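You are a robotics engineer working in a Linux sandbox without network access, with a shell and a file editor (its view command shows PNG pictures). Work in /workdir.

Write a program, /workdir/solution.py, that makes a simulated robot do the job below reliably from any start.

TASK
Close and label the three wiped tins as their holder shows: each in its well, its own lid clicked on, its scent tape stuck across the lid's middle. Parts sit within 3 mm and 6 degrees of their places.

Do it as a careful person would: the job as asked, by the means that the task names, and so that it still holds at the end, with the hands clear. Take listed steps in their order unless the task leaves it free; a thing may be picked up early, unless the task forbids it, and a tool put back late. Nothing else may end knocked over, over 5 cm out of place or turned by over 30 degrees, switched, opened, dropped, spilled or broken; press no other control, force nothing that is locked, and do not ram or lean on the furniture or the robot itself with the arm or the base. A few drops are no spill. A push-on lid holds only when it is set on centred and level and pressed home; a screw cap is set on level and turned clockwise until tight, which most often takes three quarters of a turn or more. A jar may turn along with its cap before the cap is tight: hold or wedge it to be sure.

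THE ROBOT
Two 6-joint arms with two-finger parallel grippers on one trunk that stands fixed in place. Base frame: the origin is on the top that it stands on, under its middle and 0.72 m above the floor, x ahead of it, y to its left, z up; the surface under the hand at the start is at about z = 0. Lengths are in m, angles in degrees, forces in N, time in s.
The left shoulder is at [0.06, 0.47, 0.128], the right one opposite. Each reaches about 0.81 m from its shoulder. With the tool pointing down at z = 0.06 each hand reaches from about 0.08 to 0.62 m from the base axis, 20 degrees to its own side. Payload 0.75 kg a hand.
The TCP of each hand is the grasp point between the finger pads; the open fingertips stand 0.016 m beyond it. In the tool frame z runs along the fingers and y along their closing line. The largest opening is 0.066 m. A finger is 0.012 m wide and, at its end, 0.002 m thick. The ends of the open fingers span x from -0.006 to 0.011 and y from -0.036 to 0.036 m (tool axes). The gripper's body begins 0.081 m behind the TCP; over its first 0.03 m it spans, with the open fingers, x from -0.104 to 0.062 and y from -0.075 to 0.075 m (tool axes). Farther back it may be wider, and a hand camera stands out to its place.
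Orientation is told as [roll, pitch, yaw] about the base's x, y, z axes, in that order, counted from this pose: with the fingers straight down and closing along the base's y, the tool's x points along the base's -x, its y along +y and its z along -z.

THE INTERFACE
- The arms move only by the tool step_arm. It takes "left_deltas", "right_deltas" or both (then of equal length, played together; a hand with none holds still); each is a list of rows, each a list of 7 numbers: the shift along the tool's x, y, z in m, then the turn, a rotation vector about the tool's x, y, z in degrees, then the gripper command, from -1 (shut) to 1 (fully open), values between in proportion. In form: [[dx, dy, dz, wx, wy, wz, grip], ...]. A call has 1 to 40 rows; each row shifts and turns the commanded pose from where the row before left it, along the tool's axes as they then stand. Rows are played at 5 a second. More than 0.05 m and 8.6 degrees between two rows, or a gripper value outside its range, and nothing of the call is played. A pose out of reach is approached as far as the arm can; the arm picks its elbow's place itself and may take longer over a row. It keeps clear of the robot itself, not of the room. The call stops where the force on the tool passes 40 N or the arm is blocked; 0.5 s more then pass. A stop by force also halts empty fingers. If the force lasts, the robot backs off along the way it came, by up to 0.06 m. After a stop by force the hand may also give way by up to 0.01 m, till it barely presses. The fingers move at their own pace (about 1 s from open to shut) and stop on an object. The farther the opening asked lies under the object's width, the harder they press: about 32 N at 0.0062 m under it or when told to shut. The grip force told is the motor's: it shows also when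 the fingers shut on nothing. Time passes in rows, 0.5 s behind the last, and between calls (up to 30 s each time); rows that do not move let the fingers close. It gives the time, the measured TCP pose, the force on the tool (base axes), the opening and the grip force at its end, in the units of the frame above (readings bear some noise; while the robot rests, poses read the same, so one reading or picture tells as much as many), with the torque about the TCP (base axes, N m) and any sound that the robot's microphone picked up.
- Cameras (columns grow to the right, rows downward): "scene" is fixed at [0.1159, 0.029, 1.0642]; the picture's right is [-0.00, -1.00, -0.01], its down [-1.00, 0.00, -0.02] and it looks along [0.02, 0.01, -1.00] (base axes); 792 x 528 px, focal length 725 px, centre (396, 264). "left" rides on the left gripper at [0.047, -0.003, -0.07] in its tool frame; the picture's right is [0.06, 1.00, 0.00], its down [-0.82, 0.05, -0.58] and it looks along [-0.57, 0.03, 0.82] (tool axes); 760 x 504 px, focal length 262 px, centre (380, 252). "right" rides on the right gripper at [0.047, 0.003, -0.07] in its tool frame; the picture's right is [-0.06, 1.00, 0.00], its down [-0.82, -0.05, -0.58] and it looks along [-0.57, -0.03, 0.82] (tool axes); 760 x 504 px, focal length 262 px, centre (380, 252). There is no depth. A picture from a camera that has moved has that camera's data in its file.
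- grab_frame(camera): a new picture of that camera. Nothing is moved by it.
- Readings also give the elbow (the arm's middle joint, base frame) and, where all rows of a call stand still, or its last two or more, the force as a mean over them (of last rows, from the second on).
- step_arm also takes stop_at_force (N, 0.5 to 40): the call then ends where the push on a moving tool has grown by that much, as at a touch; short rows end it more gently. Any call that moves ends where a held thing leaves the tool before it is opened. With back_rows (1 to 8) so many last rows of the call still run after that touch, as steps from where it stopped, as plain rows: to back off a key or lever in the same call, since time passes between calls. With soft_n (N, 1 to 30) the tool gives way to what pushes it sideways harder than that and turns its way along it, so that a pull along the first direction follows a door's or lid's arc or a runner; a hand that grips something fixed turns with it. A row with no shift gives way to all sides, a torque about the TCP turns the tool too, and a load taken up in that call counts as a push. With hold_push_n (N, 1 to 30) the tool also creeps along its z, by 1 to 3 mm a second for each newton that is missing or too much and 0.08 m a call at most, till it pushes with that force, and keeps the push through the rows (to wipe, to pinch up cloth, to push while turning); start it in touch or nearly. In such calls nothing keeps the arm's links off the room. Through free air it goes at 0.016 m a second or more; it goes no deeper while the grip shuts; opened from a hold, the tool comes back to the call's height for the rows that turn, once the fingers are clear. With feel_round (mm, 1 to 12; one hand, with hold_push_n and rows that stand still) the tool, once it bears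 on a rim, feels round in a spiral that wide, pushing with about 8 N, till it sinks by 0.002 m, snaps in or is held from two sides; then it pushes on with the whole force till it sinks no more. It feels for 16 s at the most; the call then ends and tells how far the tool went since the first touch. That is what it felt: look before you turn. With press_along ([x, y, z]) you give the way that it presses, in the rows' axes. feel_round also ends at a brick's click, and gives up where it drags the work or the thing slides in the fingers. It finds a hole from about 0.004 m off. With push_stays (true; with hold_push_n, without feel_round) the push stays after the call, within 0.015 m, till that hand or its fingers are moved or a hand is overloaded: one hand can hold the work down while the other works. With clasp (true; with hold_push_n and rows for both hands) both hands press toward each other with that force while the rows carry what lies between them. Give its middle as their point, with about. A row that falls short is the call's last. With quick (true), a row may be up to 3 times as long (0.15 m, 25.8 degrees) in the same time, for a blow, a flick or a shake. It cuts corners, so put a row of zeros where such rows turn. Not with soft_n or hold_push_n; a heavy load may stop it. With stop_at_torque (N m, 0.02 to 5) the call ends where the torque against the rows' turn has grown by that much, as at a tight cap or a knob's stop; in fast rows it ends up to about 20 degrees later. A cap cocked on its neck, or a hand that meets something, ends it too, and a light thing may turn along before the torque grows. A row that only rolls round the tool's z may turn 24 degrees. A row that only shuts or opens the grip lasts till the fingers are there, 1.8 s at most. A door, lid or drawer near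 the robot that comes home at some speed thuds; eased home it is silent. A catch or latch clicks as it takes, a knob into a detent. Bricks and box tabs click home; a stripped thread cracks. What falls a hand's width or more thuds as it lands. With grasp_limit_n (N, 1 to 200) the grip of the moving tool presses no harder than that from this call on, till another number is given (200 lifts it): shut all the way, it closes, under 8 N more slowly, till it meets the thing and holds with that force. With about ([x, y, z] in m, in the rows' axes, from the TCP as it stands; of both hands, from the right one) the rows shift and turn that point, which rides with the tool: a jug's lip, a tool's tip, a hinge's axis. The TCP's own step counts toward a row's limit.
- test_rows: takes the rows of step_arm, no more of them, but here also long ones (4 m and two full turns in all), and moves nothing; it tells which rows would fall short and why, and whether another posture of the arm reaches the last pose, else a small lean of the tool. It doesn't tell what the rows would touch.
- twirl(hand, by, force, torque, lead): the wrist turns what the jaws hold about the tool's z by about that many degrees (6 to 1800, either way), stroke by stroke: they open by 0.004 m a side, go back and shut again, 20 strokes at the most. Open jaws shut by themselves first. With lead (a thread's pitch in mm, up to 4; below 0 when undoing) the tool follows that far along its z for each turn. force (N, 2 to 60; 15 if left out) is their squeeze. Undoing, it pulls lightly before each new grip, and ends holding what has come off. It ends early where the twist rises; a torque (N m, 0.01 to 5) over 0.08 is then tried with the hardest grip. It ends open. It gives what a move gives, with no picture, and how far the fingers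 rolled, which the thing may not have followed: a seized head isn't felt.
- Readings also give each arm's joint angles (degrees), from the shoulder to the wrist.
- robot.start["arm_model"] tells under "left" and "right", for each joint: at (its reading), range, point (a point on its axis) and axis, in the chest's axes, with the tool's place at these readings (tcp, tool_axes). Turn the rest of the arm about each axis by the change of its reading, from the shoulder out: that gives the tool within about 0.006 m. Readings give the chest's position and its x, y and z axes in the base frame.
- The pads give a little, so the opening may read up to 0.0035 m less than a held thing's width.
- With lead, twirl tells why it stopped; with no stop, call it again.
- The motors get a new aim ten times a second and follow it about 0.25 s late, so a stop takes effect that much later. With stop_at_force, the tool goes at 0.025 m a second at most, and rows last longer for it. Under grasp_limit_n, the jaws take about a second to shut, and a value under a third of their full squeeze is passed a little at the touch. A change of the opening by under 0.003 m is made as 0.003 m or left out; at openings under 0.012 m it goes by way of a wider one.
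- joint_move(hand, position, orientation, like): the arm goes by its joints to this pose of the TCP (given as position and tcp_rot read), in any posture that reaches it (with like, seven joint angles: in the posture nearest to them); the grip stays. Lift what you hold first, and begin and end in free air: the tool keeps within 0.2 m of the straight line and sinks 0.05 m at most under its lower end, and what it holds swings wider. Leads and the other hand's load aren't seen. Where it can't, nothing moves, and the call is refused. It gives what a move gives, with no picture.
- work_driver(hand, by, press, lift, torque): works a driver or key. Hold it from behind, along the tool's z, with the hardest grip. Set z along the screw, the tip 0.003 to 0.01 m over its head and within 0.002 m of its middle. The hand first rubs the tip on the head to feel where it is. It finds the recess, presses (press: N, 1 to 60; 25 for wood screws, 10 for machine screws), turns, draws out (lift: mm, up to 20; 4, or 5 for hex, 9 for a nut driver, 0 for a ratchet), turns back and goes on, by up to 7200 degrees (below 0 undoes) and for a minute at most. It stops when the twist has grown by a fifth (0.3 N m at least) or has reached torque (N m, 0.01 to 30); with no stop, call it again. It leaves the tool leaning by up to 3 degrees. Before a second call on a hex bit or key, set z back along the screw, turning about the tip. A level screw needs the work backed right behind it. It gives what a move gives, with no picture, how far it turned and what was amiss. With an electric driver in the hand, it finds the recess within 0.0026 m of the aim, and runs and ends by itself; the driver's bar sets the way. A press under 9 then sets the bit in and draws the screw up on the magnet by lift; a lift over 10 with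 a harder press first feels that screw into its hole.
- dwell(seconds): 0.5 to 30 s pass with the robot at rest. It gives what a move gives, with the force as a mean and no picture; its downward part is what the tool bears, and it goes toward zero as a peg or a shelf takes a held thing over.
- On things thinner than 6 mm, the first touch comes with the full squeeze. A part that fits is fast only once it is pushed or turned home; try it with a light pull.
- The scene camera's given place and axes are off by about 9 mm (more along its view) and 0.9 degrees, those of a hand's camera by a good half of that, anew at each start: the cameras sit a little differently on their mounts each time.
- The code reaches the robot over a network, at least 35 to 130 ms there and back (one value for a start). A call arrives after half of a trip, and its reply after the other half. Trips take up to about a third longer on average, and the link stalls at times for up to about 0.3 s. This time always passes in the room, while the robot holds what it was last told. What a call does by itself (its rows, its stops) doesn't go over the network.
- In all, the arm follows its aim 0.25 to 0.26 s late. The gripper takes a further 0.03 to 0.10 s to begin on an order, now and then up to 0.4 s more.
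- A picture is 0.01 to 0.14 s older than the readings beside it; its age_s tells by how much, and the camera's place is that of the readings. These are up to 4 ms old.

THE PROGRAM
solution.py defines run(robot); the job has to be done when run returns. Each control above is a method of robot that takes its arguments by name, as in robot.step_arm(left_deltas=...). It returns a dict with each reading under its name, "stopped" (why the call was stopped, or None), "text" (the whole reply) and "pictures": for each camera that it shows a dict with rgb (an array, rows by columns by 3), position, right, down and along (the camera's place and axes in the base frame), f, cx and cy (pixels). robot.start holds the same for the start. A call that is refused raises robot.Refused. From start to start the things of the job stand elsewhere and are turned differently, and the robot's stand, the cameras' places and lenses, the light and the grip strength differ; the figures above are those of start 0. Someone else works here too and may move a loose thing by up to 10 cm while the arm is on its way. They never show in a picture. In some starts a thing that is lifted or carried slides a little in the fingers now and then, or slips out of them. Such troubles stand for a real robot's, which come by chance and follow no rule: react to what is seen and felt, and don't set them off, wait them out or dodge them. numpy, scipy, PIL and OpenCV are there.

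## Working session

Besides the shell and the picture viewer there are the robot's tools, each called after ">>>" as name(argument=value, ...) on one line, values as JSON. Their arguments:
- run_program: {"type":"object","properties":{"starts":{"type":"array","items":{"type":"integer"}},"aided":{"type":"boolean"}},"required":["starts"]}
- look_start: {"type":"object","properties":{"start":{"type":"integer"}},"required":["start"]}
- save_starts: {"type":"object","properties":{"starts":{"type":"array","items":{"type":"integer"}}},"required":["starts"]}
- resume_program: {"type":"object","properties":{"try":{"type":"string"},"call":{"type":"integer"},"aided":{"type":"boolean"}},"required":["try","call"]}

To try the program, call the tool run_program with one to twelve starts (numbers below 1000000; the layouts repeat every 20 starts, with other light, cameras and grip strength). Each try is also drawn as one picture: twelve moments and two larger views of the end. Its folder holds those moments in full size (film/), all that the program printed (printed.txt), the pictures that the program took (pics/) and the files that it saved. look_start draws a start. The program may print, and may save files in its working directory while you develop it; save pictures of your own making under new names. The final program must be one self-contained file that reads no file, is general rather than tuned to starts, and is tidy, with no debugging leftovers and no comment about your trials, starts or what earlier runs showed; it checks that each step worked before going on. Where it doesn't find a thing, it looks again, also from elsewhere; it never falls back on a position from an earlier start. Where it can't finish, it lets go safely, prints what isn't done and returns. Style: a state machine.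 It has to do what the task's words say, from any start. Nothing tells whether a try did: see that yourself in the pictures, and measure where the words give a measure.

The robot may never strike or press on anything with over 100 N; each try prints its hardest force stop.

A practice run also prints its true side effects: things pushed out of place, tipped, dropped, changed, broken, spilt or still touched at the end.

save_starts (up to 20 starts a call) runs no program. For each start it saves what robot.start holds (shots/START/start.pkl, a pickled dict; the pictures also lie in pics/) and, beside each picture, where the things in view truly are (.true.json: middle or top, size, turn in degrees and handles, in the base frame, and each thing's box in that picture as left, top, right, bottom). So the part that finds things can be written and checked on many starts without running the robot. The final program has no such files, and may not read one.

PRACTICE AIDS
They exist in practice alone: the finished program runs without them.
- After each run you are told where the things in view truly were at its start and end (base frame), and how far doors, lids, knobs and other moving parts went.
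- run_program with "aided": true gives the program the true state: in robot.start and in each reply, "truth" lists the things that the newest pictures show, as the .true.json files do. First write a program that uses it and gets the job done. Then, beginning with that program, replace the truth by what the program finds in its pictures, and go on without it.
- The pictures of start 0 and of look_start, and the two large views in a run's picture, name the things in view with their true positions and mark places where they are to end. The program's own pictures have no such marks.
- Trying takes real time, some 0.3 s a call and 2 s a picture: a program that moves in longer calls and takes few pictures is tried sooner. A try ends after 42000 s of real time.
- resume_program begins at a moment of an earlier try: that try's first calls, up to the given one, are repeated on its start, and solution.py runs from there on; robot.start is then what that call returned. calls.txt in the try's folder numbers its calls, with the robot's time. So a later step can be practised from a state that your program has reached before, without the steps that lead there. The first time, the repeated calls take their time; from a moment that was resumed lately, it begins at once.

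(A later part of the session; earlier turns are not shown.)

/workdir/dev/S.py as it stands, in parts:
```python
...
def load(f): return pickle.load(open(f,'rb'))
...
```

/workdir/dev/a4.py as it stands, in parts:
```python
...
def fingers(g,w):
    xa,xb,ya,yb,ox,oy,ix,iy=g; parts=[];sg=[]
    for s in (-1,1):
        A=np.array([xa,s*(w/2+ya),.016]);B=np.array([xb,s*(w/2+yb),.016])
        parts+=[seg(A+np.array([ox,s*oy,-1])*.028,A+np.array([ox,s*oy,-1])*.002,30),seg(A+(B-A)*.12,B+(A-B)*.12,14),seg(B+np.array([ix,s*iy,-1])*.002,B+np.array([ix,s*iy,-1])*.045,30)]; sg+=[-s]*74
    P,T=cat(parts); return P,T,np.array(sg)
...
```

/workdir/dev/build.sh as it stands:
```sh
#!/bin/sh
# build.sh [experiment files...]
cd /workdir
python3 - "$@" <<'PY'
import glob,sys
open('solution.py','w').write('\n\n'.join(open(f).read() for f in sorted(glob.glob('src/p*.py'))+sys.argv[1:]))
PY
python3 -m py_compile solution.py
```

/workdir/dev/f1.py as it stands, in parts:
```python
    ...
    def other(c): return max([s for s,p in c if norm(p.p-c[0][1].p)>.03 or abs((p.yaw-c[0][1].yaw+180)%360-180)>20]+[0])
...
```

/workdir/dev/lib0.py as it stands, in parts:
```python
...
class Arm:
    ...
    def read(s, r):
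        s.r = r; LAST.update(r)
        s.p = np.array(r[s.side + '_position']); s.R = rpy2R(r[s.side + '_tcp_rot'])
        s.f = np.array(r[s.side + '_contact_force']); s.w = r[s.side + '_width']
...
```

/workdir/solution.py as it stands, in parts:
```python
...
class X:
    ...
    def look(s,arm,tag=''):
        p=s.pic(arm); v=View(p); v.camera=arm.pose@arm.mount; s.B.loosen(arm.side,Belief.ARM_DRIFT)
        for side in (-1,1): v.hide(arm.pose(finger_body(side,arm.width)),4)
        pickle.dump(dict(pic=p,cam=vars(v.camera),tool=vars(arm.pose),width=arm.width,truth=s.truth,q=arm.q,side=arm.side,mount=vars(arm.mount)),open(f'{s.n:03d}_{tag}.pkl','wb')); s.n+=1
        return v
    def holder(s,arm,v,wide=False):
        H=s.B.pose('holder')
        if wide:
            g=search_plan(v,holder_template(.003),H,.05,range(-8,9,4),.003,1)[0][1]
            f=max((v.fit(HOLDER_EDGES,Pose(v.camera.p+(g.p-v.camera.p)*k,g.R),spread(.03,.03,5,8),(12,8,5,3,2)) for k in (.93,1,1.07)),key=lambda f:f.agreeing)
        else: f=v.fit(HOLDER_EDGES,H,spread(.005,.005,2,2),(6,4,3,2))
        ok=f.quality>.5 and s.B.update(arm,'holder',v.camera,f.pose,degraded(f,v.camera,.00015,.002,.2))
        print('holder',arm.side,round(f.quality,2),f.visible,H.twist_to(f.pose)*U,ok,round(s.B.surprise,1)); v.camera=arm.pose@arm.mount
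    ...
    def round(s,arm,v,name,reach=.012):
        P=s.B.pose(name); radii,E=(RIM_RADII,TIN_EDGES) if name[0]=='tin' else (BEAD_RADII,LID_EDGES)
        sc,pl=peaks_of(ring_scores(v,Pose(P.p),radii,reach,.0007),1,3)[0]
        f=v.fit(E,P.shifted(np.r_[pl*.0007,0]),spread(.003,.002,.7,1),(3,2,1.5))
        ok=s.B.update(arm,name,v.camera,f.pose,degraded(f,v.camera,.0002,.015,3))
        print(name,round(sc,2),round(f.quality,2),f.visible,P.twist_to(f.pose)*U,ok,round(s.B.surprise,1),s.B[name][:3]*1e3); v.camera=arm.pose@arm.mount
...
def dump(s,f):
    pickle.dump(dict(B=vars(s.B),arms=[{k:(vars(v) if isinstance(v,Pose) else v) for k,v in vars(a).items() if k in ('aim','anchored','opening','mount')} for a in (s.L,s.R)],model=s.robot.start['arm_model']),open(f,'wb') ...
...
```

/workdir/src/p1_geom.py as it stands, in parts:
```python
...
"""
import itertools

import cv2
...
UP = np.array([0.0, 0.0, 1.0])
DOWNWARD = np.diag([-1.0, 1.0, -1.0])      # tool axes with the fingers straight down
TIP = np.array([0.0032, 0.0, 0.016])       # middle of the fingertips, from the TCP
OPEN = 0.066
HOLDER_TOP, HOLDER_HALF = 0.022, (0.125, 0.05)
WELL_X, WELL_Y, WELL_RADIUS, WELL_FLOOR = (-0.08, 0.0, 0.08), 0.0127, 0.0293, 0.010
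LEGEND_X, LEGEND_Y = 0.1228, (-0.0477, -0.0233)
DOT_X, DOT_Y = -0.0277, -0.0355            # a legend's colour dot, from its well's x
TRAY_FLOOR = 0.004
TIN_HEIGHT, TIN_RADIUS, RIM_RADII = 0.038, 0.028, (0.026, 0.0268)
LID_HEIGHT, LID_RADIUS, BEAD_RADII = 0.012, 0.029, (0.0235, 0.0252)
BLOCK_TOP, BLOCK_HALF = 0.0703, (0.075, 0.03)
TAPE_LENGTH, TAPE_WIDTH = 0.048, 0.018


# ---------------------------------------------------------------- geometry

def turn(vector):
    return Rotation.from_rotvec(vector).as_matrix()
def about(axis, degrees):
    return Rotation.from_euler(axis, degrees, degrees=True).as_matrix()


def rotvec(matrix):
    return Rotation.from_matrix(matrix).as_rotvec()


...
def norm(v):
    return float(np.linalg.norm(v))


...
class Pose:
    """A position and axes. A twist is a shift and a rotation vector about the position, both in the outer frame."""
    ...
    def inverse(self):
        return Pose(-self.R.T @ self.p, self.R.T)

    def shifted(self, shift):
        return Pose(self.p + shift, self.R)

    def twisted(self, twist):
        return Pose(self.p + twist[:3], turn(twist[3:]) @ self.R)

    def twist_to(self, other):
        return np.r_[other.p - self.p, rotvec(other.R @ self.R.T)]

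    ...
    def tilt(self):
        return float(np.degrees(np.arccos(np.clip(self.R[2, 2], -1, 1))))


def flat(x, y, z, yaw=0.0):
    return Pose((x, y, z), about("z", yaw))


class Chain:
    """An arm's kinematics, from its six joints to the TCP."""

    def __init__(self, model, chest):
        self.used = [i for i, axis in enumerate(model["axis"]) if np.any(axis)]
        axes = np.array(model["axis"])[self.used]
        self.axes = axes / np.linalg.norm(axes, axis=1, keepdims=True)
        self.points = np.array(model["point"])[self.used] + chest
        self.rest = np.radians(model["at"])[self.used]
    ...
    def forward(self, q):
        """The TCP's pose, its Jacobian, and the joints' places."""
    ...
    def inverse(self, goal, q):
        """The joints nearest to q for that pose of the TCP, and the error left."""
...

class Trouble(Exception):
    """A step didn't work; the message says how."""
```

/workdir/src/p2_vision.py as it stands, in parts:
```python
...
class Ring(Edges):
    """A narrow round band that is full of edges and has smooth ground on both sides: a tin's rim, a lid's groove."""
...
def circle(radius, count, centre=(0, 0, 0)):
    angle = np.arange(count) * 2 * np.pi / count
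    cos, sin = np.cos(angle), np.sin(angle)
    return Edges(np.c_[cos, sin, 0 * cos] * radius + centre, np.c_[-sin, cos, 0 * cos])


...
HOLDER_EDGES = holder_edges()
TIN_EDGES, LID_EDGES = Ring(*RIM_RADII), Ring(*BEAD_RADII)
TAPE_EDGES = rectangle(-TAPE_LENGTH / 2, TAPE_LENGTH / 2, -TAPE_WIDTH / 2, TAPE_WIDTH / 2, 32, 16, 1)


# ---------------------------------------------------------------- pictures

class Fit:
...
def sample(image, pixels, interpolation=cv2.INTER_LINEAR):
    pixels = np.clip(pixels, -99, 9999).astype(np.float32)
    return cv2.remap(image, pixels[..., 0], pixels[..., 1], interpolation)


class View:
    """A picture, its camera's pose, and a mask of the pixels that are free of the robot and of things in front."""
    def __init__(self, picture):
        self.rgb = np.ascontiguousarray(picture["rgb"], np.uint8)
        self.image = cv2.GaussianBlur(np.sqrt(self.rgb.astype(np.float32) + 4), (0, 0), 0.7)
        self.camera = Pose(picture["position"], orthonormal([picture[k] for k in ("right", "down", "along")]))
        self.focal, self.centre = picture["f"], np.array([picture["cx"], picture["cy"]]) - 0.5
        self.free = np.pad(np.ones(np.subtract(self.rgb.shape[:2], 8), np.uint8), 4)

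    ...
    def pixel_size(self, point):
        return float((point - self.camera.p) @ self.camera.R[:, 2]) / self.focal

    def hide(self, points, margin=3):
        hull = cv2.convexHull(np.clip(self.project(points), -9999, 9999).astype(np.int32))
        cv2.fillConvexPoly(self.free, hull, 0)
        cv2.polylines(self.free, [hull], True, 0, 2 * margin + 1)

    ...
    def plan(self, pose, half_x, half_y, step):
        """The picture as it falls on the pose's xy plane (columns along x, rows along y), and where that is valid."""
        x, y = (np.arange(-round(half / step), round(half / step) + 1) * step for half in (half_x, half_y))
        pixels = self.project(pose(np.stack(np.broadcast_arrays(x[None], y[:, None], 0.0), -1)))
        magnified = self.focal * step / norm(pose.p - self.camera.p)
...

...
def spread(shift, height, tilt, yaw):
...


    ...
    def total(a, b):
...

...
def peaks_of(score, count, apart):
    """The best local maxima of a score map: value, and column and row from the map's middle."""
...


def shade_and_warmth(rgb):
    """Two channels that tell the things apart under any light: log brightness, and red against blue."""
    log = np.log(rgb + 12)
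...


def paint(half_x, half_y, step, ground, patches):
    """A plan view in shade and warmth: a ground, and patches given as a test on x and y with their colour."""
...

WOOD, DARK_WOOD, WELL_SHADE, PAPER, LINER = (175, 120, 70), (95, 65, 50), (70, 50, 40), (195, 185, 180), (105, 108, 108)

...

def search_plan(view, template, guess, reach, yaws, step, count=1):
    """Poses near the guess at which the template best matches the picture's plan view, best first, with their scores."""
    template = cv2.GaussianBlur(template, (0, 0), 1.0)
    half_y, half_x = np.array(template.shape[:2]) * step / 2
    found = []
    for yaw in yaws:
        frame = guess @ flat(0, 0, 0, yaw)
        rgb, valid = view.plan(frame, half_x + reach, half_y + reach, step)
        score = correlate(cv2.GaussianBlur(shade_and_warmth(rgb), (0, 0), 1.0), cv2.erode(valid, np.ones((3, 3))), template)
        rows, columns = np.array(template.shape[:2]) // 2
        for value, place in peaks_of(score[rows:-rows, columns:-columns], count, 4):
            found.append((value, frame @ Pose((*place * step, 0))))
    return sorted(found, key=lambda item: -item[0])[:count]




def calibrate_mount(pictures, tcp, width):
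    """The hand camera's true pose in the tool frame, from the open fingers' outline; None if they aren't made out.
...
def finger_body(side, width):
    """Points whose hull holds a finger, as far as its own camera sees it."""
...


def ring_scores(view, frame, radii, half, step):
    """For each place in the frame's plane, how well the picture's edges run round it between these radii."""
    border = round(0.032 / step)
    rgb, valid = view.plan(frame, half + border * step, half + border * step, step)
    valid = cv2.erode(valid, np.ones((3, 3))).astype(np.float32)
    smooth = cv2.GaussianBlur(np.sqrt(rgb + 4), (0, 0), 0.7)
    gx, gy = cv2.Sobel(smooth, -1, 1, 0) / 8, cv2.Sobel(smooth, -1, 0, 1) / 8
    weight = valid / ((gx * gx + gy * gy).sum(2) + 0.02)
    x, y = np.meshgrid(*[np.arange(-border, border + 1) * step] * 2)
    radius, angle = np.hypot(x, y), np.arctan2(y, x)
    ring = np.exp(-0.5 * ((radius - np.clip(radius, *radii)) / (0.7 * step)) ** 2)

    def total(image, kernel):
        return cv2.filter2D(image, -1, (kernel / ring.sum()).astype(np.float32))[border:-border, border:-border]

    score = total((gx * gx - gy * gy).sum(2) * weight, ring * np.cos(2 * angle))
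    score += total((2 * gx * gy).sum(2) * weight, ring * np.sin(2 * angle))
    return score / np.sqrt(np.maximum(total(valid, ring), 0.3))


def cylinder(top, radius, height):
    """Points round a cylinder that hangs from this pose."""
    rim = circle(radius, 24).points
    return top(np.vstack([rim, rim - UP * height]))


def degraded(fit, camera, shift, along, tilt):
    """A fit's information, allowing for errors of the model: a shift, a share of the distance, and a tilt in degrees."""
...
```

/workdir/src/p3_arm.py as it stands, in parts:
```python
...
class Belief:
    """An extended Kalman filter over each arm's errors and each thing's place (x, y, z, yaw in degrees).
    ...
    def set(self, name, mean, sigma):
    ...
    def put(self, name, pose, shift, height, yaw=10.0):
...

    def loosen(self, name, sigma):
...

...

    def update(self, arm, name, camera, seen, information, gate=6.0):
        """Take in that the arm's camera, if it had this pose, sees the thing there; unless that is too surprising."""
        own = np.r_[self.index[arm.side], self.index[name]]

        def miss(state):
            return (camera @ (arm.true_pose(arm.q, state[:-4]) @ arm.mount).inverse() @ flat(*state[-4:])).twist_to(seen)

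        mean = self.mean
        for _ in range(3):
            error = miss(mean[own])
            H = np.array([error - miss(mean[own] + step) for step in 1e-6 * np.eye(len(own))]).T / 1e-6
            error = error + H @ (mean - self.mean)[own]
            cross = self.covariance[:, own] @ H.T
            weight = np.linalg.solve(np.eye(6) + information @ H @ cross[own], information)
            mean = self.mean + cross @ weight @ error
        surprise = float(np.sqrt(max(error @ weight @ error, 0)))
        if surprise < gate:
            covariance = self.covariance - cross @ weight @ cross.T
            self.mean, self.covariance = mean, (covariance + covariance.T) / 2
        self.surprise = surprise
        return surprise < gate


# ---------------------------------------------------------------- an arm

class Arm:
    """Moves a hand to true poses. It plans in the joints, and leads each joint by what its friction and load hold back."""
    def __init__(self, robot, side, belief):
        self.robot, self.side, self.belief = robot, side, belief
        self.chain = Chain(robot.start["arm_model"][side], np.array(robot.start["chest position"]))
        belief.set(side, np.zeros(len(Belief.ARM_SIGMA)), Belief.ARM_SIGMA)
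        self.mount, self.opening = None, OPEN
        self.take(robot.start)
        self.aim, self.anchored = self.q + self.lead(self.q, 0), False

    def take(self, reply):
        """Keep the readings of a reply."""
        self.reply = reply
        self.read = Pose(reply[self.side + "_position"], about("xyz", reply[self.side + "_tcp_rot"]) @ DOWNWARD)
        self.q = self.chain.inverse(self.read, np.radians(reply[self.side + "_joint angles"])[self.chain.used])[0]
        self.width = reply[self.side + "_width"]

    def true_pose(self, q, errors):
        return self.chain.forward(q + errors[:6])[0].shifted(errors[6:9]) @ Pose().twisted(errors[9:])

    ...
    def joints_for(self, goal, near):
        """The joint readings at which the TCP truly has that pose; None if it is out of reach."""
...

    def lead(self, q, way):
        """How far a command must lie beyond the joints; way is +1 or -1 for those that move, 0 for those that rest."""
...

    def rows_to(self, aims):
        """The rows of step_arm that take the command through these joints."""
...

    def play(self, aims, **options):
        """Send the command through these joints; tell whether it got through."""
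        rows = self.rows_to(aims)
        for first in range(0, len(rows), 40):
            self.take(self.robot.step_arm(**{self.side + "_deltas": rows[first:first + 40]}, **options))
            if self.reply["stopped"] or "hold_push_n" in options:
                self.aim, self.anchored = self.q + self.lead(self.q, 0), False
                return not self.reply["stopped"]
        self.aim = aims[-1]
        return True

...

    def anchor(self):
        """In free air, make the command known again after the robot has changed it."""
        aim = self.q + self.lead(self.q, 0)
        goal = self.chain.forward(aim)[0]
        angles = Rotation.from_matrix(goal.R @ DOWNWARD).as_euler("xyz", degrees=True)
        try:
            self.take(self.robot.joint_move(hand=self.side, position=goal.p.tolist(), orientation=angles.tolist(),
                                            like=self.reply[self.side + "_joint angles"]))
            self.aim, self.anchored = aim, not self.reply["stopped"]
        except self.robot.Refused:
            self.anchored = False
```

```bash
cd /workdir && mkdir -p dev/old && cp -r src dev/old/src_v1 && python3 - <<'E'
import re
s=open('src/p1_geom.py').read()
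s=s.replace('import itertools\n','import collections\nimport itertools\n')
s=s.replace("TIN_HEIGHT, TIN_RADIUS, RIM_RADII = 0.038, 0.028, (0.026, 0.0268)\nLID_HEIGHT, LID_RADIUS, BEAD_RADII = 0.012, 0.029, (0.0235, 0.0252)\nBLOCK_TOP, BLOCK_HALF = 0.0703, (0.075, 0.03)\n",
"TIN_TOP, LID_TOP = 0.048, 0.050            # of a tin in its well, open and closed\nBLOCK_TOP = 0.0703\n")
s=s.replace('''


class Trouble(Exception):
    """A step didn't work; the message says how."""''','')
s=s.replace('''TAPE_LENGTH, TAPE_WIDTH = 0.048, 0.018
''','''TAPE_LENGTH, TAPE_WIDTH = 0.048, 0.018


class Trouble(Exception):
    """A step didn't work; the message says how."""
''')
s=s.replace('''class Chain:''','''def hand_at(tips, axes):
    """The TCP's pose that puts the fingertips there."""
    return Pose(tips, axes) @ Pose(-TIP)


def downward(yaw=0.0, pitch=0.0, roll=0.0):
    return about("xyz", [roll, pitch, yaw]) @ DOWNWARD


class Chain:''')
open('src/p1_geom.py','w').write(s.rstrip()+'\n')

s=open('src/p2_vision.py').read()
s=s.replace("TIN_EDGES, LID_EDGES = Ring(*RIM_RADII), Ring(*BEAD_RADII)\n","")
s=s.replace('''TAPE_WIDTH / 2, 32, 16, 1)
''','''TAPE_WIDTH / 2, 32, 16, 1)

Part = collections.namedtuple("Part", "ring radius height grip_depth")
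PARTS = {"tin": Part(Ring(0.0264, 0.0272), 0.028, 0.038, 0.021), "lid": Part(Ring(0.0229, 0.025), 0.029, 0.012, 0.009)}
''')
a=s.index("WOOD, DARK_WOOD"); b=s.index("def search_plan")
s=s[:a]+'''WOOD, DARK_WOOD, PAPER, WRITING, LINER = (175, 120, 70), (95, 65, 50), (195, 185, 180), (150, 142, 138), (105, 108, 108)


def legend_template(step):
    """The holder's paper strip, which stays in view when tins stand in the wells."""
    return paint(HOLDER_HALF[0] + 0.012, 0.023, step, WOOD, [
        (lambda x, y: (abs(x) < HOLDER_HALF[0]) & (y + DOT_Y > -HOLDER_HALF[1]), DARK_WOOD),
        (lambda x, y: (abs(x) < LEGEND_X) & (abs(y) < LEGEND_Y[1] - DOT_Y), PAPER)])


def tape_template(step):
    """A tape that sticks out over the block's edge."""
    return paint(0.034, 0.019, step, WOOD, [
        (lambda x, y: x > -0.003, LINER),
        (lambda x, y: (abs(x) < TAPE_LENGTH / 2) & (abs(y) < TAPE_WIDTH / 2), PAPER),
        (lambda x, y: (abs(x) < 0.015) & (abs(y) < 0.005), WRITING)])


'''+s[b:]
s=s.replace('''    return sorted(found, key=lambda item: -item[0])[:count]


''','''    return best_apart(found, count, 0.02)


def best_apart(found, count, apart):
    """The best of these scores and poses, without those that lie near a better one."""
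    kept = []
    for score, pose in sorted(found, key=lambda item: -item[0]):
        if len(kept) < count and all(norm((pose.p - other.p)[:2]) > apart for _, other in kept):
            kept.append((score, pose))
    return kept
''')
s=s.replace('''def ring_scores(view, frame, radii, half, step):
    """For each place in the frame's plane, how well the picture's edges run round it between these radii."""''','''def ring_scores(view, frame, ring, half, step):
    """For each place in the frame's plane, how well the picture's edges run round it as this ring's would."""''')
s=s.replace("ring = np.exp(-0.5 * ((radius - np.clip(radius, *radii)) / (0.7 * step)) ** 2)","band = np.exp(-0.5 * (np.maximum(abs(radius - ring.radius) - ring.half, 0) / (0.7 * step)) ** 2)")
s=s.replace("kernel / ring.sum()","kernel / band.sum()").replace("ring * np.cos","band * np.cos").replace("ring * np.sin","band * np.sin").replace("total(valid, ring)","total(valid, band)")
s=s.replace('''def cylinder(top, radius, height):
    """Points round a cylinder that hangs from this pose."""
    rim = circle(radius, 24).points
    return top(np.vstack([rim, rim - UP * height]))
''','''def cylinder(top, part):
    """Points round a tin or lid whose top has this pose."""
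    rim = circle(part.radius, 24).points
    return top(np.vstack([rim, rim - UP * part.height]))


def colour_at(views, pose, half):
    """The median shade and warmth of a square, over the views that see it."""
    plans = [view.plan(pose, half, half, half / 8) for view in views]
    seen = np.vstack([shade_and_warmth(rgb)[valid > 0] for rgb, valid in plans])
    return np.median(seen, 0) if len(seen) else np.full(2, 9.0)


def word_at(view, pose, half_x, half_y):
    """The writing on a patch of paper, brought to a standard size and strength, and its log width over height."""
    grey = view.plan(pose, half_x, half_y, 0.0003)[0].mean(2)
    ink = np.maximum(0.8 - grey / np.percentile(grey, 80), 1e-6)
    moments = cv2.moments(ink)
    middle = np.array([moments["m10"], moments["m01"]]) / moments["m00"]
    size = np.sqrt(np.array([moments["mu20"], moments["mu02"]]) / moments["m00"])
    grid = np.stack(np.meshgrid(np.linspace(-2, 2, 96), np.linspace(-2, 2, 32)), -1)
    ink = cv2.GaussianBlur(sample(ink, middle + grid * size), (0, 0), 2.0)
    return (ink - ink.mean()) / norm(ink - ink.mean()), np.log(size[0] / size[1])


def word_likeness(a, b):
    return float((a[0] * b[0]).sum()) - (a[1] - b[1]) ** 2
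''')
open('src/p2_vision.py','w').write(re.sub(r'\n{4,}','\n\n\n',s))

s=open('src/p3_arm.py').read()
a=s.index("    def update(self, arm, name"); b=s.index("        mean = self.mean\n")
s=s[:a]+'''    def update(self, view, name, seen, information):
        """Take in that a hand's view shows the thing at that pose, unless that is too surprising."""
        arm, own = view.arm, np.r_[self.index[view.arm.side], self.index[name]]

        def miss(state):
            camera = arm.true_pose(view.q, state[:-4]) @ arm.mount
            return (view.camera @ camera.inverse() @ flat(*state[-4:])).twist_to(seen)

'''+s[b:]
a=s.index("        surprise = float("); b=s.index("# ---------------------------------------------------------------- an arm")
s=s[:a]+'''        self.surprise = float(np.sqrt(max(error @ weight @ error, 0)))
        if self.surprise > 6:
            return False
        covariance = self.covariance - cross @ weight @ cross.T
        self.mean, self.covariance = mean, (covariance + covariance.T) / 2
        view.camera = arm.true_pose(view.q, self[arm.side]) @ arm.mount
        return True


'''+s[b:]
s=s.replace("self.mount, self.opening = None, OPEN","self.mount, self.opening, self.snapped = None, OPEN, False")
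s=s.replace('''        self.width = reply[self.side + "_width"]
''','''        self.width = reply[self.side + "_width"]
        self.snapped |= "snap" in reply["text"]
''')
a=s.index("    def play(self"); b=s.index("    def anchor(self)")
s=s[:a]+'''    def play(self, aims):
        """Send the command through these joints; tell whether it got through."""
        rows = self.rows_to(aims)
        for first in range(0, len(rows), 40):
            self.take(self.robot.step_arm(**{self.side + "_deltas": rows[first:first + 40]}))
            if self.reply["stopped"]:
                self.aim, self.anchored = self.q + self.lead(self.q, 0), False
                return False
        self.aim = aims[-1]
        return True

    def path(self, goals, pace):
        """The joints along straight lines through the goals, pace metres apart."""
        joints, here = [self.q], self.pose
        for goal in goals:
            twist = here.twist_to(goal)
            count = int(max(norm(twist[:3]), 0.3 * norm(twist[3:])) / pace) + 1
            for step in range(1, count + 1):
                joints.append(self.joints_for(here.twisted(twist * step / count), joints[-1]))
                if joints[-1] is None:
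                    raise Trouble(f"the {self.side} hand can't reach {np.round(goal.p, 3)}")
            here = goal
        return joints[1:]

    def move(self, *goals, pace=0.03, extra=0.0):
        """Go along straight lines through the goals, pace metres a row."""
        aims, at, way = [], self.q, np.zeros(6)
        for q in self.path(goals, pace):
            moving = abs(q - at) > np.radians(0.06)
            way, at = np.where(moving, np.sign(q - at), way), np.where(moving, q, at)
            aims.append(q + self.lead(q, way) + extra)
        if not self.play(aims + aims[-1:]):
            raise Trouble(f"the {self.side} hand was stopped: {self.reply['stopped']}")
        return np.where((q - self.q) * way > 0, q - self.q, 0)

    def settle(self, goal, within=0.0006):
        """Correct the hand's place until it is within so many metres of the goal."""
        extra = np.zeros(6)
        for _ in range(6):
            miss = self.pose.twist_to(goal)
            if norm(miss[:3]) < within and norm(miss[3:]) < 20 * within:
                return
            short = self.move(goal, pace=0.015, extra=extra)
            extra = np.clip(np.where(short * extra > 0, extra, 0) + 0.7 * short, -0.006, 0.006)
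        if norm(self.pose.p - goal.p) > within + 0.002:
            raise Trouble(f"something keeps the {self.side} hand from {np.round(goal.p, 3)}")

    def rise(self, height):
        """Go straight up until the fingertips are that high."""
        lift = height - self.pose(TIP)[2]
        if lift > 0.003:
            self.move(self.pose.shifted(UP * min(lift, 0.015)), pace=0.008)
        if lift > 0.018:
            self.move(self.pose.shifted(UP * (lift - 0.015)))
        if not self.anchored:
            self.anchor()

    def grip(self, opening):
        self.opening = opening
        self.play([self.aim] * 4)

'''+s[b:]
open('src/p3_arm.py','w').write(s)
E
cat > src/p4_scene.py <<'E'
# ---------------------------------------------------------------- finding the things

class HandView(View):
    """A new picture of a hand's camera."""

    def __init__(self, arm):
        self.picture = arm.robot.grab_frame(camera=arm.side)["pictures"][arm.side]
        super().__init__(self.picture)
        self.arm, self.q, self.width = arm, arm.q, arm.width
        arm.belief.loosen(arm.side, Belief.ARM_DRIFT)
        if arm.mount:
            self.place()

    def place(self):
        """Put the camera where it is believed to have been, and mask the fingers."""
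        tcp = self.arm.true_pose(self.q, self.arm.belief[self.arm.side])
        self.camera = tcp @ self.arm.mount
        for side in (-1, 1):
            self.hide(tcp(finger_body(side, self.width)), 4)


class Scene:
    """Finds the things and keeps the belief about them. A tin, lid or tape is named by its kind and its well's number."""

    def __init__(self, robot, belief, left, right):
        self.robot, self.belief, self.left, self.right = robot, belief, left, right
        self.filled, self.colours, self.words, self.tape_looks = set(), {}, {}, {}

    def look_down(self, arm, spot, height, axes=DOWNWARD):
        """A view of a spot from above, with the fingertips that high."""
        arm.opening = OPEN
        arm.move(hand_at((np.clip(spot[0] + 0.02, 0.16, 0.38), spot[1], height), axes))
        return HandView(arm)

    def overhead(self):
        return View(self.robot.grab_frame(camera="scene")["pictures"]["scene"])

    def well(self, number, height):
        return Pose(self.belief.pose("holder")((WELL_X[number], WELL_Y, height - HOLDER_TOP)))

    def take_in(self, view, name, fit, shift, share, tilt):
        """Update the belief by a fit; a thing that isn't where it was believed to be starts afresh from the fit."""
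        information = degraded(fit, view.camera, shift, share, tilt)
        if self.belief.update(view, name, fit.pose, information):
            return True
        self.belief.put(name, flat(*fit.pose.p[:2], self.belief[name][2], fit.pose.yaw), 0.01, 0.003)
        return self.belief.update(view, name, fit.pose, information)

    # the holder

    def fit_holder(self, view, pose, sigma, reaches):
        """Fit those of the holder's edges that the tins in its wells don't hide."""
        points, camera = HOLDER_EDGES.points, pose.inverse()(view.camera.p)
        clear = np.ones(len(points), bool)
        for number, height in itertools.product(self.filled, (0, 0.01, 0.02, 0.03)):
            crossing = points + (camera - points) * height / camera[2]
            clear &= np.hypot(crossing[:, 0] - WELL_X[number], crossing[:, 1] - WELL_Y) > 0.032
        return view.fit(HOLDER_EDGES[clear], pose, sigma, reaches)

    def search_holder(self, view, guess, reach, yaws, step):
        """The best fit of the holder within reach of the guess, or None."""
        to_legend, fits = Pose((0, DOT_Y, 0)), []
        for _, legend in search_plan(view, legend_template(step), guess @ to_legend, reach, yaws, step, 3):
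            pose = legend @ to_legend.inverse()
            pixels = max(4, 3 * step / view.pixel_size(pose.p))
            for scale in (0.93, 1, 1.07):
                start = Pose(view.camera.p + (pose.p - view.camera.p) * scale, pose.R)
                fits.append(self.fit_holder(view, start, spread(0.03, 0.03, 5, 8), (pixels, 0.7 * pixels, 4, 3, 2)))
        return max((fit for fit in fits if fit.quality > 0.6 and fit.visible > 100), key=lambda fit: fit.agreeing, default=None)

    def find_holder(self):
        fit = self.search_holder(self.overhead(), flat(0.27, 0.05, HOLDER_TOP), 0.3, range(0, 360, 4), 0.004)
        if fit:
            ray = fit.pose.p - self.robot.start["pictures"]["scene"]["position"]
            place = fit.pose.p + ray * (HOLDER_TOP - fit.pose.p[2]) / ray[2]
            self.belief.put("holder", flat(*place, fit.pose.yaw), 0.025, 0.0001, 3)
        return fit is not None

    def see_holder(self, view, reach=0.0):
        """Measure the holder in a hand's view; if it isn't in its place, search that far round."""
        believed = self.belief.pose("holder")
        fit = self.fit_holder(view, believed, spread(0.005, 0.005, 2, 2), (6, 4, 3, 2))
        if fit.quality < 0.7 and reach:
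            turns = round(400 * reach / 4) * 4
            fit = self.search_holder(view, believed, reach, range(-turns, turns + 1, 4), 0.003) or fit
        return fit.quality > 0.6 and fit.visible > 50 and self.take_in(view, "holder", fit, 0.00015, 0.002, 0.2)

    def calibrate(self, arm):
        """Find the hand camera's place on the hand, and the arm's errors, from several views of the holder."""
        if arm is self.left:
            stands = [((0.03, 0.03, 0.16), (0, 8, 0)), ((0, 0.05, 0.14), (-15, 0, -25)), ((-0.02, 0, 0.14), (-60, -10, 0))]
        else:
            stands = [((0.03, -0.09, 0.16), (20, 8, 0)), ((0, -0.08, 0.14), (60, 0, 25)), ((-0.02, -0.06, 0.14), (0, -15, 25))]
        views, seen, arm.opening = [], 0, OPEN
        for lift in (0, 0.03, -0.02):
            for shift, angles in stands:
                arm.move(hand_at(self.belief.pose("holder").p + shift + UP * lift, downward(*angles)))
                views.append(HandView(arm))
            arm.mount = arm.mount or calibrate_mount([view.picture for view in views], arm.read, arm.width)
            while arm.mount and views:
                view = views.pop(0)
                view.place()
                seen += self.see_holder(view, 0.06)
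            if seen >= 3:
                return
        raise Trouble(f"the {arm.side} camera doesn't make out its fingers and the holder")

    def read_legend(self):
        """Note the colour and the word that the holder shows for each well."""
        for number, x in enumerate(WELL_X):
            for yaw in (0, -45, 45):
                view = self.look_down(self.left, self.belief.pose("holder")((x, DOT_Y, 0)), 0.1, downward(yaw))
                if self.see_holder(view, 0.12):
                    dot, word = (self.belief.pose("holder") @ Pose((x + along, DOT_Y, 0)) for along in (DOT_X, 0.0125))
                    if view.plan(word, 0.04, 0.01, 0.002)[1].all():
                        self.colours["dot", number] = colour_at([view], dot, 0.005)
                        self.words[number] = word_at(view, word, 0.0285, 0.0105)
                        break
            else:
                raise Trouble("the holder's legend can't be read")

    # tins and lids

    def scan(self, centre):
        """Three views of the region round a point."""
        spots = [np.add(centre[:2], shift) for shift in ((-0.03, 0.09), (0.01, 0), (-0.03, -0.09))]
        return [self.look_down(self.left, spot, 0.17) for spot in spots]

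    def rounds_in(self, views, kind, centre, floors):
        """Score, pose and colour of the tins or lids that two of the views agree on."""
        found, part = [], PARTS[kind]
        for floor in floors:
            frame = flat(*centre[:2], floor + part.height)
            agreed = np.sort([ring_scores(view, frame, part.ring, 0.22, 0.001) for view in views], 0)[-2]
            found += [(score, frame @ Pose((*place * 0.001, 0))) for score, place in peaks_of(agreed, 8, 10) if score > 0.35]
        return [(score, pose, colour_at(views, pose, 0.014)) for score, pose in best_apart(found, 7, 0.03)]

    def find_tins_and_lids(self):
        """Find three tins and three lids that stand together, and match their colours with the legend's."""
        dots = np.array([self.colours["dot", number] for number in range(3)])

        def merit(three):
            scores, poses, colours = zip(*three)
            places, off = np.array([pose.p for pose in poses]), np.array(colours) - dots
            return sum(scores) - 2 * norm(places - places.mean(0)) - 0.5 * norm(off - off.mean(0))

        for centre in ((0.28, 0.39), (0.24, 0.3), (0.3, 0.5), (0.3, 0.15)):
            views = self.scan(centre)
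            for kind in PARTS:
                found = self.rounds_in(views, kind, centre, (TRAY_FLOOR, 0))
                three = max(itertools.permutations(found, 3), key=merit, default=None)
                if three and merit(three) > 0.6 and (kind, 0) not in self.colours:
                    for number, (_, pose, colour) in enumerate(three):
                        self.belief.put((kind, number), pose, 0.003, 0.001)
                        self.colours[kind, number] = colour
            if all((kind, 0) in self.colours for kind in PARTS):
                return
        raise Trouble("three tins and three lids of the legend's colours aren't to be found")

    def has_colour(self, name, colour):
        return min(range(3), key=lambda number: norm(self.colours[name[0], number] - colour)) == name[1]

    def find_again(self, name):
        """Search for a tin or lid that was moved or fell."""
        last = self.belief.pose(name).p
        floors = (0, TRAY_FLOOR, WELL_FLOOR, 0.016, HOLDER_TOP, 0.028, 0.034, 0.04, 0.046)
        for centre in (last, (0.28, 0.39), self.belief.pose("holder").p, (0.2, 0.25)):
            found = [(score - 2 * max(norm((pose.p - last)[:2]) - 0.11, 0), pose)
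                     for score, pose, colour in self.rounds_in(self.scan(centre), name[0], centre, floors)
                     if self.has_colour(name, colour)]
            for score, pose in best_apart(found, 1, 0):
                if score > 0.3:
                    return self.belief.put(name, pose, 0.003, 0.002)
        raise Trouble(f"the {name[0]} isn't to be found")

    def see_round(self, view, name, reach):
        """Measure a tin or lid within reach of its believed place; the fit, or None if it isn't there."""
        ring, believed = PARTS[name[0]].ring, Pose(self.belief.pose(name).p)
        score, place = peaks_of(ring_scores(view, believed, ring, reach, 0.0007), 1, 3)[0]
        fit = view.fit(ring, believed.shifted((*place * 0.0007, 0)), spread(0.003, 0.002, 0.7, 1), (4, 3, 2))
        if score > 0.45 and fit.quality > 0.35 and self.has_colour(name, colour_at([view], fit.pose, 0.014)):
            return fit if self.take_in(view, name, fit, 0.0002, 0.01, 3) else None
        return None

    def see_held(self, view, kind, held):
        """The pose in the hand of the tin or lid that was last seen to have this one; None if it is gone."""
        ring, camera, view.camera = PARTS[kind].ring, view.camera, view.arm.mount
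        starts = [held.shifted(UP * slide) for slide in (-0.003, 0, 0.003, 0.006)]
        starts = [start @ Pose((*peaks_of(ring_scores(view, start, ring, 0.012, 0.0007), 1, 3)[0][1] * 0.0007, 0)) for start in starts]
        sigma = np.r_[0.004, 0.001, 0.002, np.radians([1, 4, 1])]
        fit = max((view.fit(ring, start, sigma, (6, 4, 3, 2), held) for start in starts), key=lambda fit: fit.agreeing)
        view.camera = camera
        return fit.pose if fit.quality > 0.35 else None

    # tapes

    def find_tapes(self, numbers):
        """Find the tapes for these wells on the block, and tell them apart by their words."""
        def tapes_in(view, spot, reach, step):
            return search_plan(view, tape_template(step), flat(*spot[:2], BLOCK_TOP), reach, range(-60, 61, 10), step, 6)

        spots = [pose.p for _, pose in tapes_in(self.overhead(), (0.25, -0.12), 0.28, 0.0015)]
        for spot in [np.median(spots[:len(numbers)], 0)] + spots:
            view = self.look_down(self.right, spot, 0.14)
            fits = [view.fit(TAPE_EDGES, pose, spread(0.004, 0.002, 1, 6), (5, 3, 2))
                    for score, pose in tapes_in(view, spot, 0.13, 0.001) if score > 0.7]
            tapes = [(fit, word_at(view, fit.pose, 0.0225, 0.0075)) for fit in fits if fit.quality > 0.6 and fit.visible > 90]
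            matches = itertools.permutations(tapes, len(numbers))
            best = max(matches, default=(), key=lambda match: sum(
                word_likeness(self.words[number], word) for number, (_, word) in zip(numbers, match)))
            for number, (fit, word) in zip(numbers, best):
                self.belief.put(("tape", number), flat(*fit.pose.p[:2], BLOCK_TOP, fit.pose.yaw), 0.005, 0.0003, 3)
                self.take_in(view, ("tape", number), fit, 0.0002, 0.01, 3)
                self.words[number] = word
            if best:
                return
        raise Trouble("the tapes aren't to be found")

    def see_tape(self, view, name, reaches):
        """Measure a tape on the block, check its word, and keep its look."""
        fit = view.fit(TAPE_EDGES, self.belief.pose(name), spread(0.006, 0.001, 0.5, 4), reaches)
        if fit.quality < 0.6 or word_likeness(self.words[name[1]], word_at(view, fit.pose, 0.0225, 0.0075)) < 0.6:
            return False
        self.tape_looks[name] = shade_and_warmth(view.plan(fit.pose @ Pose((0.004, 0, 0)), 0.019, 0.008, 0.0005)[0])
        return self.take_in(view, name, fit, 0.0002, 0.01, 3)

    def track_tape(self, view, name, guess, sigma):
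        """The pose of a tape that has left the block, by its look and its free edges; None if it isn't near the guess."""
        middle = Pose((0.004, 0, 0))
        score, pose = search_plan(view, self.tape_looks[name], guess @ middle, 0.009, range(-21, 22, 3), 0.0005)[0]
        seen = TAPE_EDGES[TAPE_EDGES.points[:, 0] > -0.012]
        camera, frame = view.camera, pose @ middle.inverse()
        view.camera = frame.inverse() @ camera
        fit = view.fit(seen, Pose(), sigma, (4, 3, 2))
        view.camera = camera
        return frame @ fit.pose if score > 0.5 else None
E
cat > src/p5_job.py <<'E'
# ---------------------------------------------------------------- the job

TRAVEL = 0.1            # height of the fingertips on the way, when empty
CARRY = 0.062           # height of a carried tin's or lid's bottom
TAPE_TRAVEL = 0.125
TRIES = 5
STEPS = ("tin", "lid", "tape")
UNDONE = {"tin": "isn't in its well", "lid": "isn't closed", "tape": "isn't labelled"}


def tape_axes(azimuth, tilt, swing):
    """Tool axes with one finger over the other, pointing down by tilt along the azimuth, and swung in the pads' plane."""
    return about("z", azimuth) @ about("y", tilt - 90) @ about("z", 90) @ DOWNWARD @ about("y", swing)


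def pin_axes(azimuth):
    """Tool axes of the left hand where it faces the right one, leaning away from it."""
    return about("z", azimuth) @ about("y", 30) @ about("z", -90) @ DOWNWARD


class Job:
    """The state machine: each state does one step, checks it, and returns the next state."""

    def __init__(self, robot):
        self.robot, self.belief = robot, Belief()
        self.left, self.right = Arm(robot, "left", self.belief), Arm(robot, "right", self.belief)
        self.scene = Scene(robot, self.belief, self.left, self.right)
        self.done, self.failures = set(), collections.Counter()
        self.name = self.held = self.source = self.swing = self.azimuth = None

    def run(self):
        state = self.survey
        while state:
            try:
                state = state()
            except (Trouble, self.robot.Refused) as trouble:
                print(f"{state.__name__}: {trouble}")
                self.failures[self.name] += 1
                state = self.recover if self.failures[self.name] <= TRIES + 2 else self.report

    # helpers

    def park(self, arm, y=0.42):
        arm.rise(TAPE_TRAVEL)
        arm.move(hand_at((0.24, y if arm is self.left else -y, 0.2), DOWNWARD))

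    def roomiest_yaw(self, spot, tip_height):
        """The left hand's yaw at which its open fingers are farthest from the other tins and lids."""
        others = [(self.belief.pose(name).p, PARTS[name[0]].radius) for name in itertools.product(PARTS, range(3))]
        others = [(top, radius) for top, radius in others if top[2] > tip_height - 0.003 and norm((top - spot)[:2]) > 0.03]

        def room(yaw):
            gaps = [0.012]
            for top, radius in others:
                depth = max(top[2] - tip_height, 0)
                offset = abs((top - spot) @ about("z", yaw))[:2] - (0.006 + 0.35 * depth, 0.035 + 0.52 * depth)
                gaps.append(norm(np.maximum(offset, 0)) - radius)
            return min(gaps) - 0.00004 * abs(yaw + 20)

        return max(range(-105, 61, 15), key=room)

    def awkwardness(self, arm, goals):
        """How near a path comes to the trunk, to the wrist's singularity and to full stretch; infinite if out of reach."""
        try:
            joints = arm.path(goals, 0.06)
        except Trouble:
            return np.inf
        worst = 0
        for q in joints:
            tcp, _, points = arm.chain.forward(q)
            links = [points[3] + share * (points[4] - points[3]) for share in (0, 0.5, 1)]
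            body = tcp([(x, 0, z) for x, z in ((0, -0.15), (0, -0.1), (-0.07, -0.11), (0.03, -0.1))])
            trunk = min(norm(point[:2]) for point in [*links, *body])
            wrist, elbow = np.degrees(abs(q[4])), np.degrees(q[2])
            worst = max(worst, 200 * max(0.115 - trunk, 0) + 0.2 * max(22 - wrist, 0) + 0.05 * max(30 - elbow, 0))
        return worst

    def look_at_well(self, number, hand_over, hide=None):
        """Measure the holder from a pose near one of its wells, following it if it was moved; the last view."""
        for attempt in range(4):
            place = self.scene.well(number, HOLDER_TOP).p
            self.left.move(hand_over(place).shifted(UP * 0.03 * attempt))
            view = HandView(self.left)
            free = view.free.copy()
            if hide is not None:
                view.hide(hide())
            seen, view.free = self.scene.see_holder(view, 0.12), free
            if seen and norm(self.scene.well(number, HOLDER_TOP).p - place) < 0.01:
                return view
        raise Trouble("the holder isn't to be seen")

    def see_in_well(self, view, name, height):
        """Whether the tin or lid is seen at that height in its well."""
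        self.belief.put(name, self.scene.well(name[1], height), 0.0015, 0.0005)
        return self.scene.see_round(view, name, 0.004)

    def let_go(self):
        self.left.move(self.left.pose)
        self.left.grip(OPEN)
        self.held = None

    # states

    def survey(self):
        for y in (0.42, 0.55, 0.3):
            self.park(self.right, y)
            self.park(self.left, y)
            if self.scene.find_holder():
                break
        else:
            raise Trouble("the holder isn't to be found")
        self.scene.calibrate(self.right)
        self.park(self.right)
        self.scene.calibrate(self.left)
        self.scene.read_legend()
        self.left.rise(0.15)
        self.scene.find_tins_and_lids()
        return self.choose

    def choose(self):
        """Take the next step that is due: all tins, then all lids, then all tapes."""
        for before, step in zip((None,) + STEPS, STEPS):
            for number in range(3):
                self.name = step, number
                if self.name not in self.done and self.failures[self.name] < TRIES and (not before or (before, number) in self.done):
                    return self.peel if step == "tape" else self.fetch
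        return self.finish

    def fetch(self):
        """Take a tin or lid from where it stands."""
        arm, name, part = self.left, self.name, PARTS[self.name[0]]

        def over(height):
            return hand_at(self.belief.pose(name).p + UP * height, axes)

        for _ in range(3):
            top = self.belief.pose(name).p
            axes = downward(self.roomiest_yaw(top, top[2] - part.grip_depth))
            arm.rise(TRAVEL)
            arm.opening = OPEN
            arm.move(over(TRAVEL - top[2]), over(0.035))
            if self.scene.see_round(HandView(arm), name, 0.015):
                arm.settle(over(0.008), 0.001)
                if self.scene.see_round(HandView(arm), name, 0.005):
                    break
            arm.rise(TRAVEL)
            self.scene.find_again(name)
        else:
            raise Trouble(f"the {name[0]} isn't where it was just seen")
        arm.settle(over(0.006), 0.001)
        arm.move(over(-part.grip_depth), pace=0.008)
        arm.settle(over(-part.grip_depth), 0.0008)
        held = arm.pose.inverse() @ Pose(self.belief.pose(name).p, axes @ DOWNWARD)
        held.p[1] = 0
        arm.grip(2 * part.radius - 0.006)
        if arm.width < 2 * part.radius - 0.0045:
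            raise Trouble(f"the fingers found no {name[0]}")
        self.held, self.source = held, arm.pose
        if name[0] == "tin":
            self.scene.filled.discard(name[1])
        arm.rise(CARRY + part.height - part.grip_depth)
        return self.seat if name[0] == "tin" else self.cap

    def bring(self, top_at):
        """Carry the held part to its well, and measure both; the view, and the hand's pose for a place of the part's top."""
        arm, (kind, number), part = self.left, self.name, PARTS[self.name[0]]
        yaw = self.roomiest_yaw(self.scene.well(number, 0).p, top_at - part.grip_depth)
        beyond = flat(0, 0, 0, yaw)((0.055, 0, CARRY + part.height - HOLDER_TOP))

        def hand_for(top):
            return flat(*top, yaw) @ self.held.inverse()

        view = self.look_at_well(number, lambda well: hand_for(well + beyond), lambda: cylinder(arm.pose @ self.held, part))
        held = self.scene.see_held(view, kind, self.held)
        if held is None or arm.width < 2 * part.radius - 0.0045:
            raise Trouble(f"the {kind} has slipped")
        self.held = held
        view.hide(cylinder(arm.pose @ held, part))
        return view, hand_for

    def seat(self):
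        """Lower the held tin into its well."""
        arm, number = self.left, self.name[1]
        _, hand_for = self.bring(TIN_TOP)
        seated = self.scene.well(number, TIN_TOP).p
        arm.move(hand_for(seated + UP * (CARRY - WELL_FLOOR)), hand_for(seated + UP * 0.022))
        arm.settle(hand_for(seated + UP * 0.016))
        arm.move(hand_for(seated - UP * 0.003), pace=0.004)
        if (arm.pose @ self.held).p[2] > TIN_TOP + 0.004:
            arm.rise(CARRY + 0.017)
            print("seat: the tin met the well's rim")
            self.failures[self.name] += 1
            if self.failures[self.name] >= TRIES:
                raise Trouble("the tin doesn't go into its well")
            return self.seat
        self.let_go()
        self.scene.filled.add(number)
        arm.rise(0.075)
        fit = self.see_in_well(HandView(arm), self.name, TIN_TOP)
        if not fit or norm(fit.pose.p - seated) > 0.004:
            raise Trouble("the tin doesn't sit in its well")
        self.done.add(self.name)
        return self.choose

    def cap(self):
        """Set the held lid on its tin."""
        arm, tin = self.left, ("tin", self.name[1])
        view, hand_for = self.bring(LID_TOP)
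        if not self.see_in_well(view, tin, TIN_TOP):
            self.done.discard(tin)
            raise Trouble("the tin isn't in its well")
        closed = self.belief.pose(tin).p + UP * (LID_TOP - TIN_TOP)
        arm.snapped = False
        arm.move(hand_for(closed + UP * 0.024))
        arm.settle(hand_for(closed + UP * 0.014))
        arm.move(hand_for(closed - UP * 0.004), pace=0.003)
        self.let_go()
        self.belief.put(self.name, Pose(closed + UP * 0.001), 0.001, 0.002)
        arm.rise(0.075)
        fit = self.scene.see_round(HandView(arm), self.name, 0.008)
        if not fit or norm((fit.pose.p - closed)[:2]) > 0.004:
            raise Trouble("the lid doesn't sit on its tin")
        return self.press

    def press(self):
        """Press on the lid's middle with shut fingers, harder step by step, until it snaps home."""
        arm, axes = self.left, self.left.pose.R
        closed = np.r_[self.belief.pose(("tin", self.name[1])).p[:2], LID_TOP]
        axes = downward(Pose(R=axes @ DOWNWARD).yaw)
        arm.grip(0)
        arm.move(hand_at(closed + UP * 0.012, axes), pace=0.01)
        arm.settle(hand_at(closed + UP * 0.008, axes), 0.001)
        for depth in np.arange(0, 0.037, 0.004):
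            q = arm.path([hand_at(closed - UP * depth, axes)], 0.05)[-1]
            if arm.snapped or not arm.play([q + arm.lead(q, np.sign(q - arm.q) * [0, 1, 0, 0, 0, 0])] * 2):
                break
        arm.move(hand_at(closed + UP * 0.002, axes), pace=0.01)
        arm.rise(0.075)
        arm.grip(OPEN)
        if not arm.snapped:
            raise Trouble("the lid didn't snap")
        if not self.see_in_well(HandView(arm), self.name, LID_TOP):
            raise Trouble("the lid isn't on its tin")
        self.done.add(self.name)
        return self.choose

    def laying_plan(self, swing, before=()):
        """The least awkward way for the right hand to lay a tape on the lid: its cost, azimuth and tilt."""
        lid = self.scene.well(self.name[1], LID_TOP).p

        def cost(azimuth, tilt):
            axes, tips = tape_axes(azimuth, tilt, swing), lid - about("z", azimuth)[:, 0] * 0.017
            goals = [*before, hand_at(np.r_[tips[:2], TAPE_TRAVEL], axes), hand_at(tips, axes)]
            return self.awkwardness(self.right, goals) + 0.02 * abs(azimuth + swing - 40) + 0.08 * abs(tilt - 45)

        return min((cost(*way), *way) for way in itertools.product(range(-15, 91, 15), (40, 45, 52)))

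    def peel(self):
        """Pinch a tape's free end and peel it off the block."""
        arm, name = self.right, self.name
        self.park(self.left)
        arm.rise(TAPE_TRAVEL)
        if name not in self.belief.index or self.failures[name]:
            self.park(arm)
            self.scene.find_tapes([number for number in range(3) if ("tape", number) not in self.done])

        def grasp(tilt, swing, back=0.0, up=0.0):
            tape = self.belief.pose(name)
            tips = tape((0.008 - TAPE_LENGTH / 2, 0, up - 0.001)) - back * tape_axes(tape.yaw, tilt, 0)[:, 2]
            return hand_at(tips, tape_axes(tape.yaw, tilt, swing))

        def approach(tilt, swing):
            return [grasp(70, swing, 0.04, 0.03), grasp(tilt + 15, swing, 0.045, 0.01), grasp(tilt, swing, 0.025), grasp(tilt, swing)]

        ways = itertools.product((35, 45, 55), (0, 15, 30))
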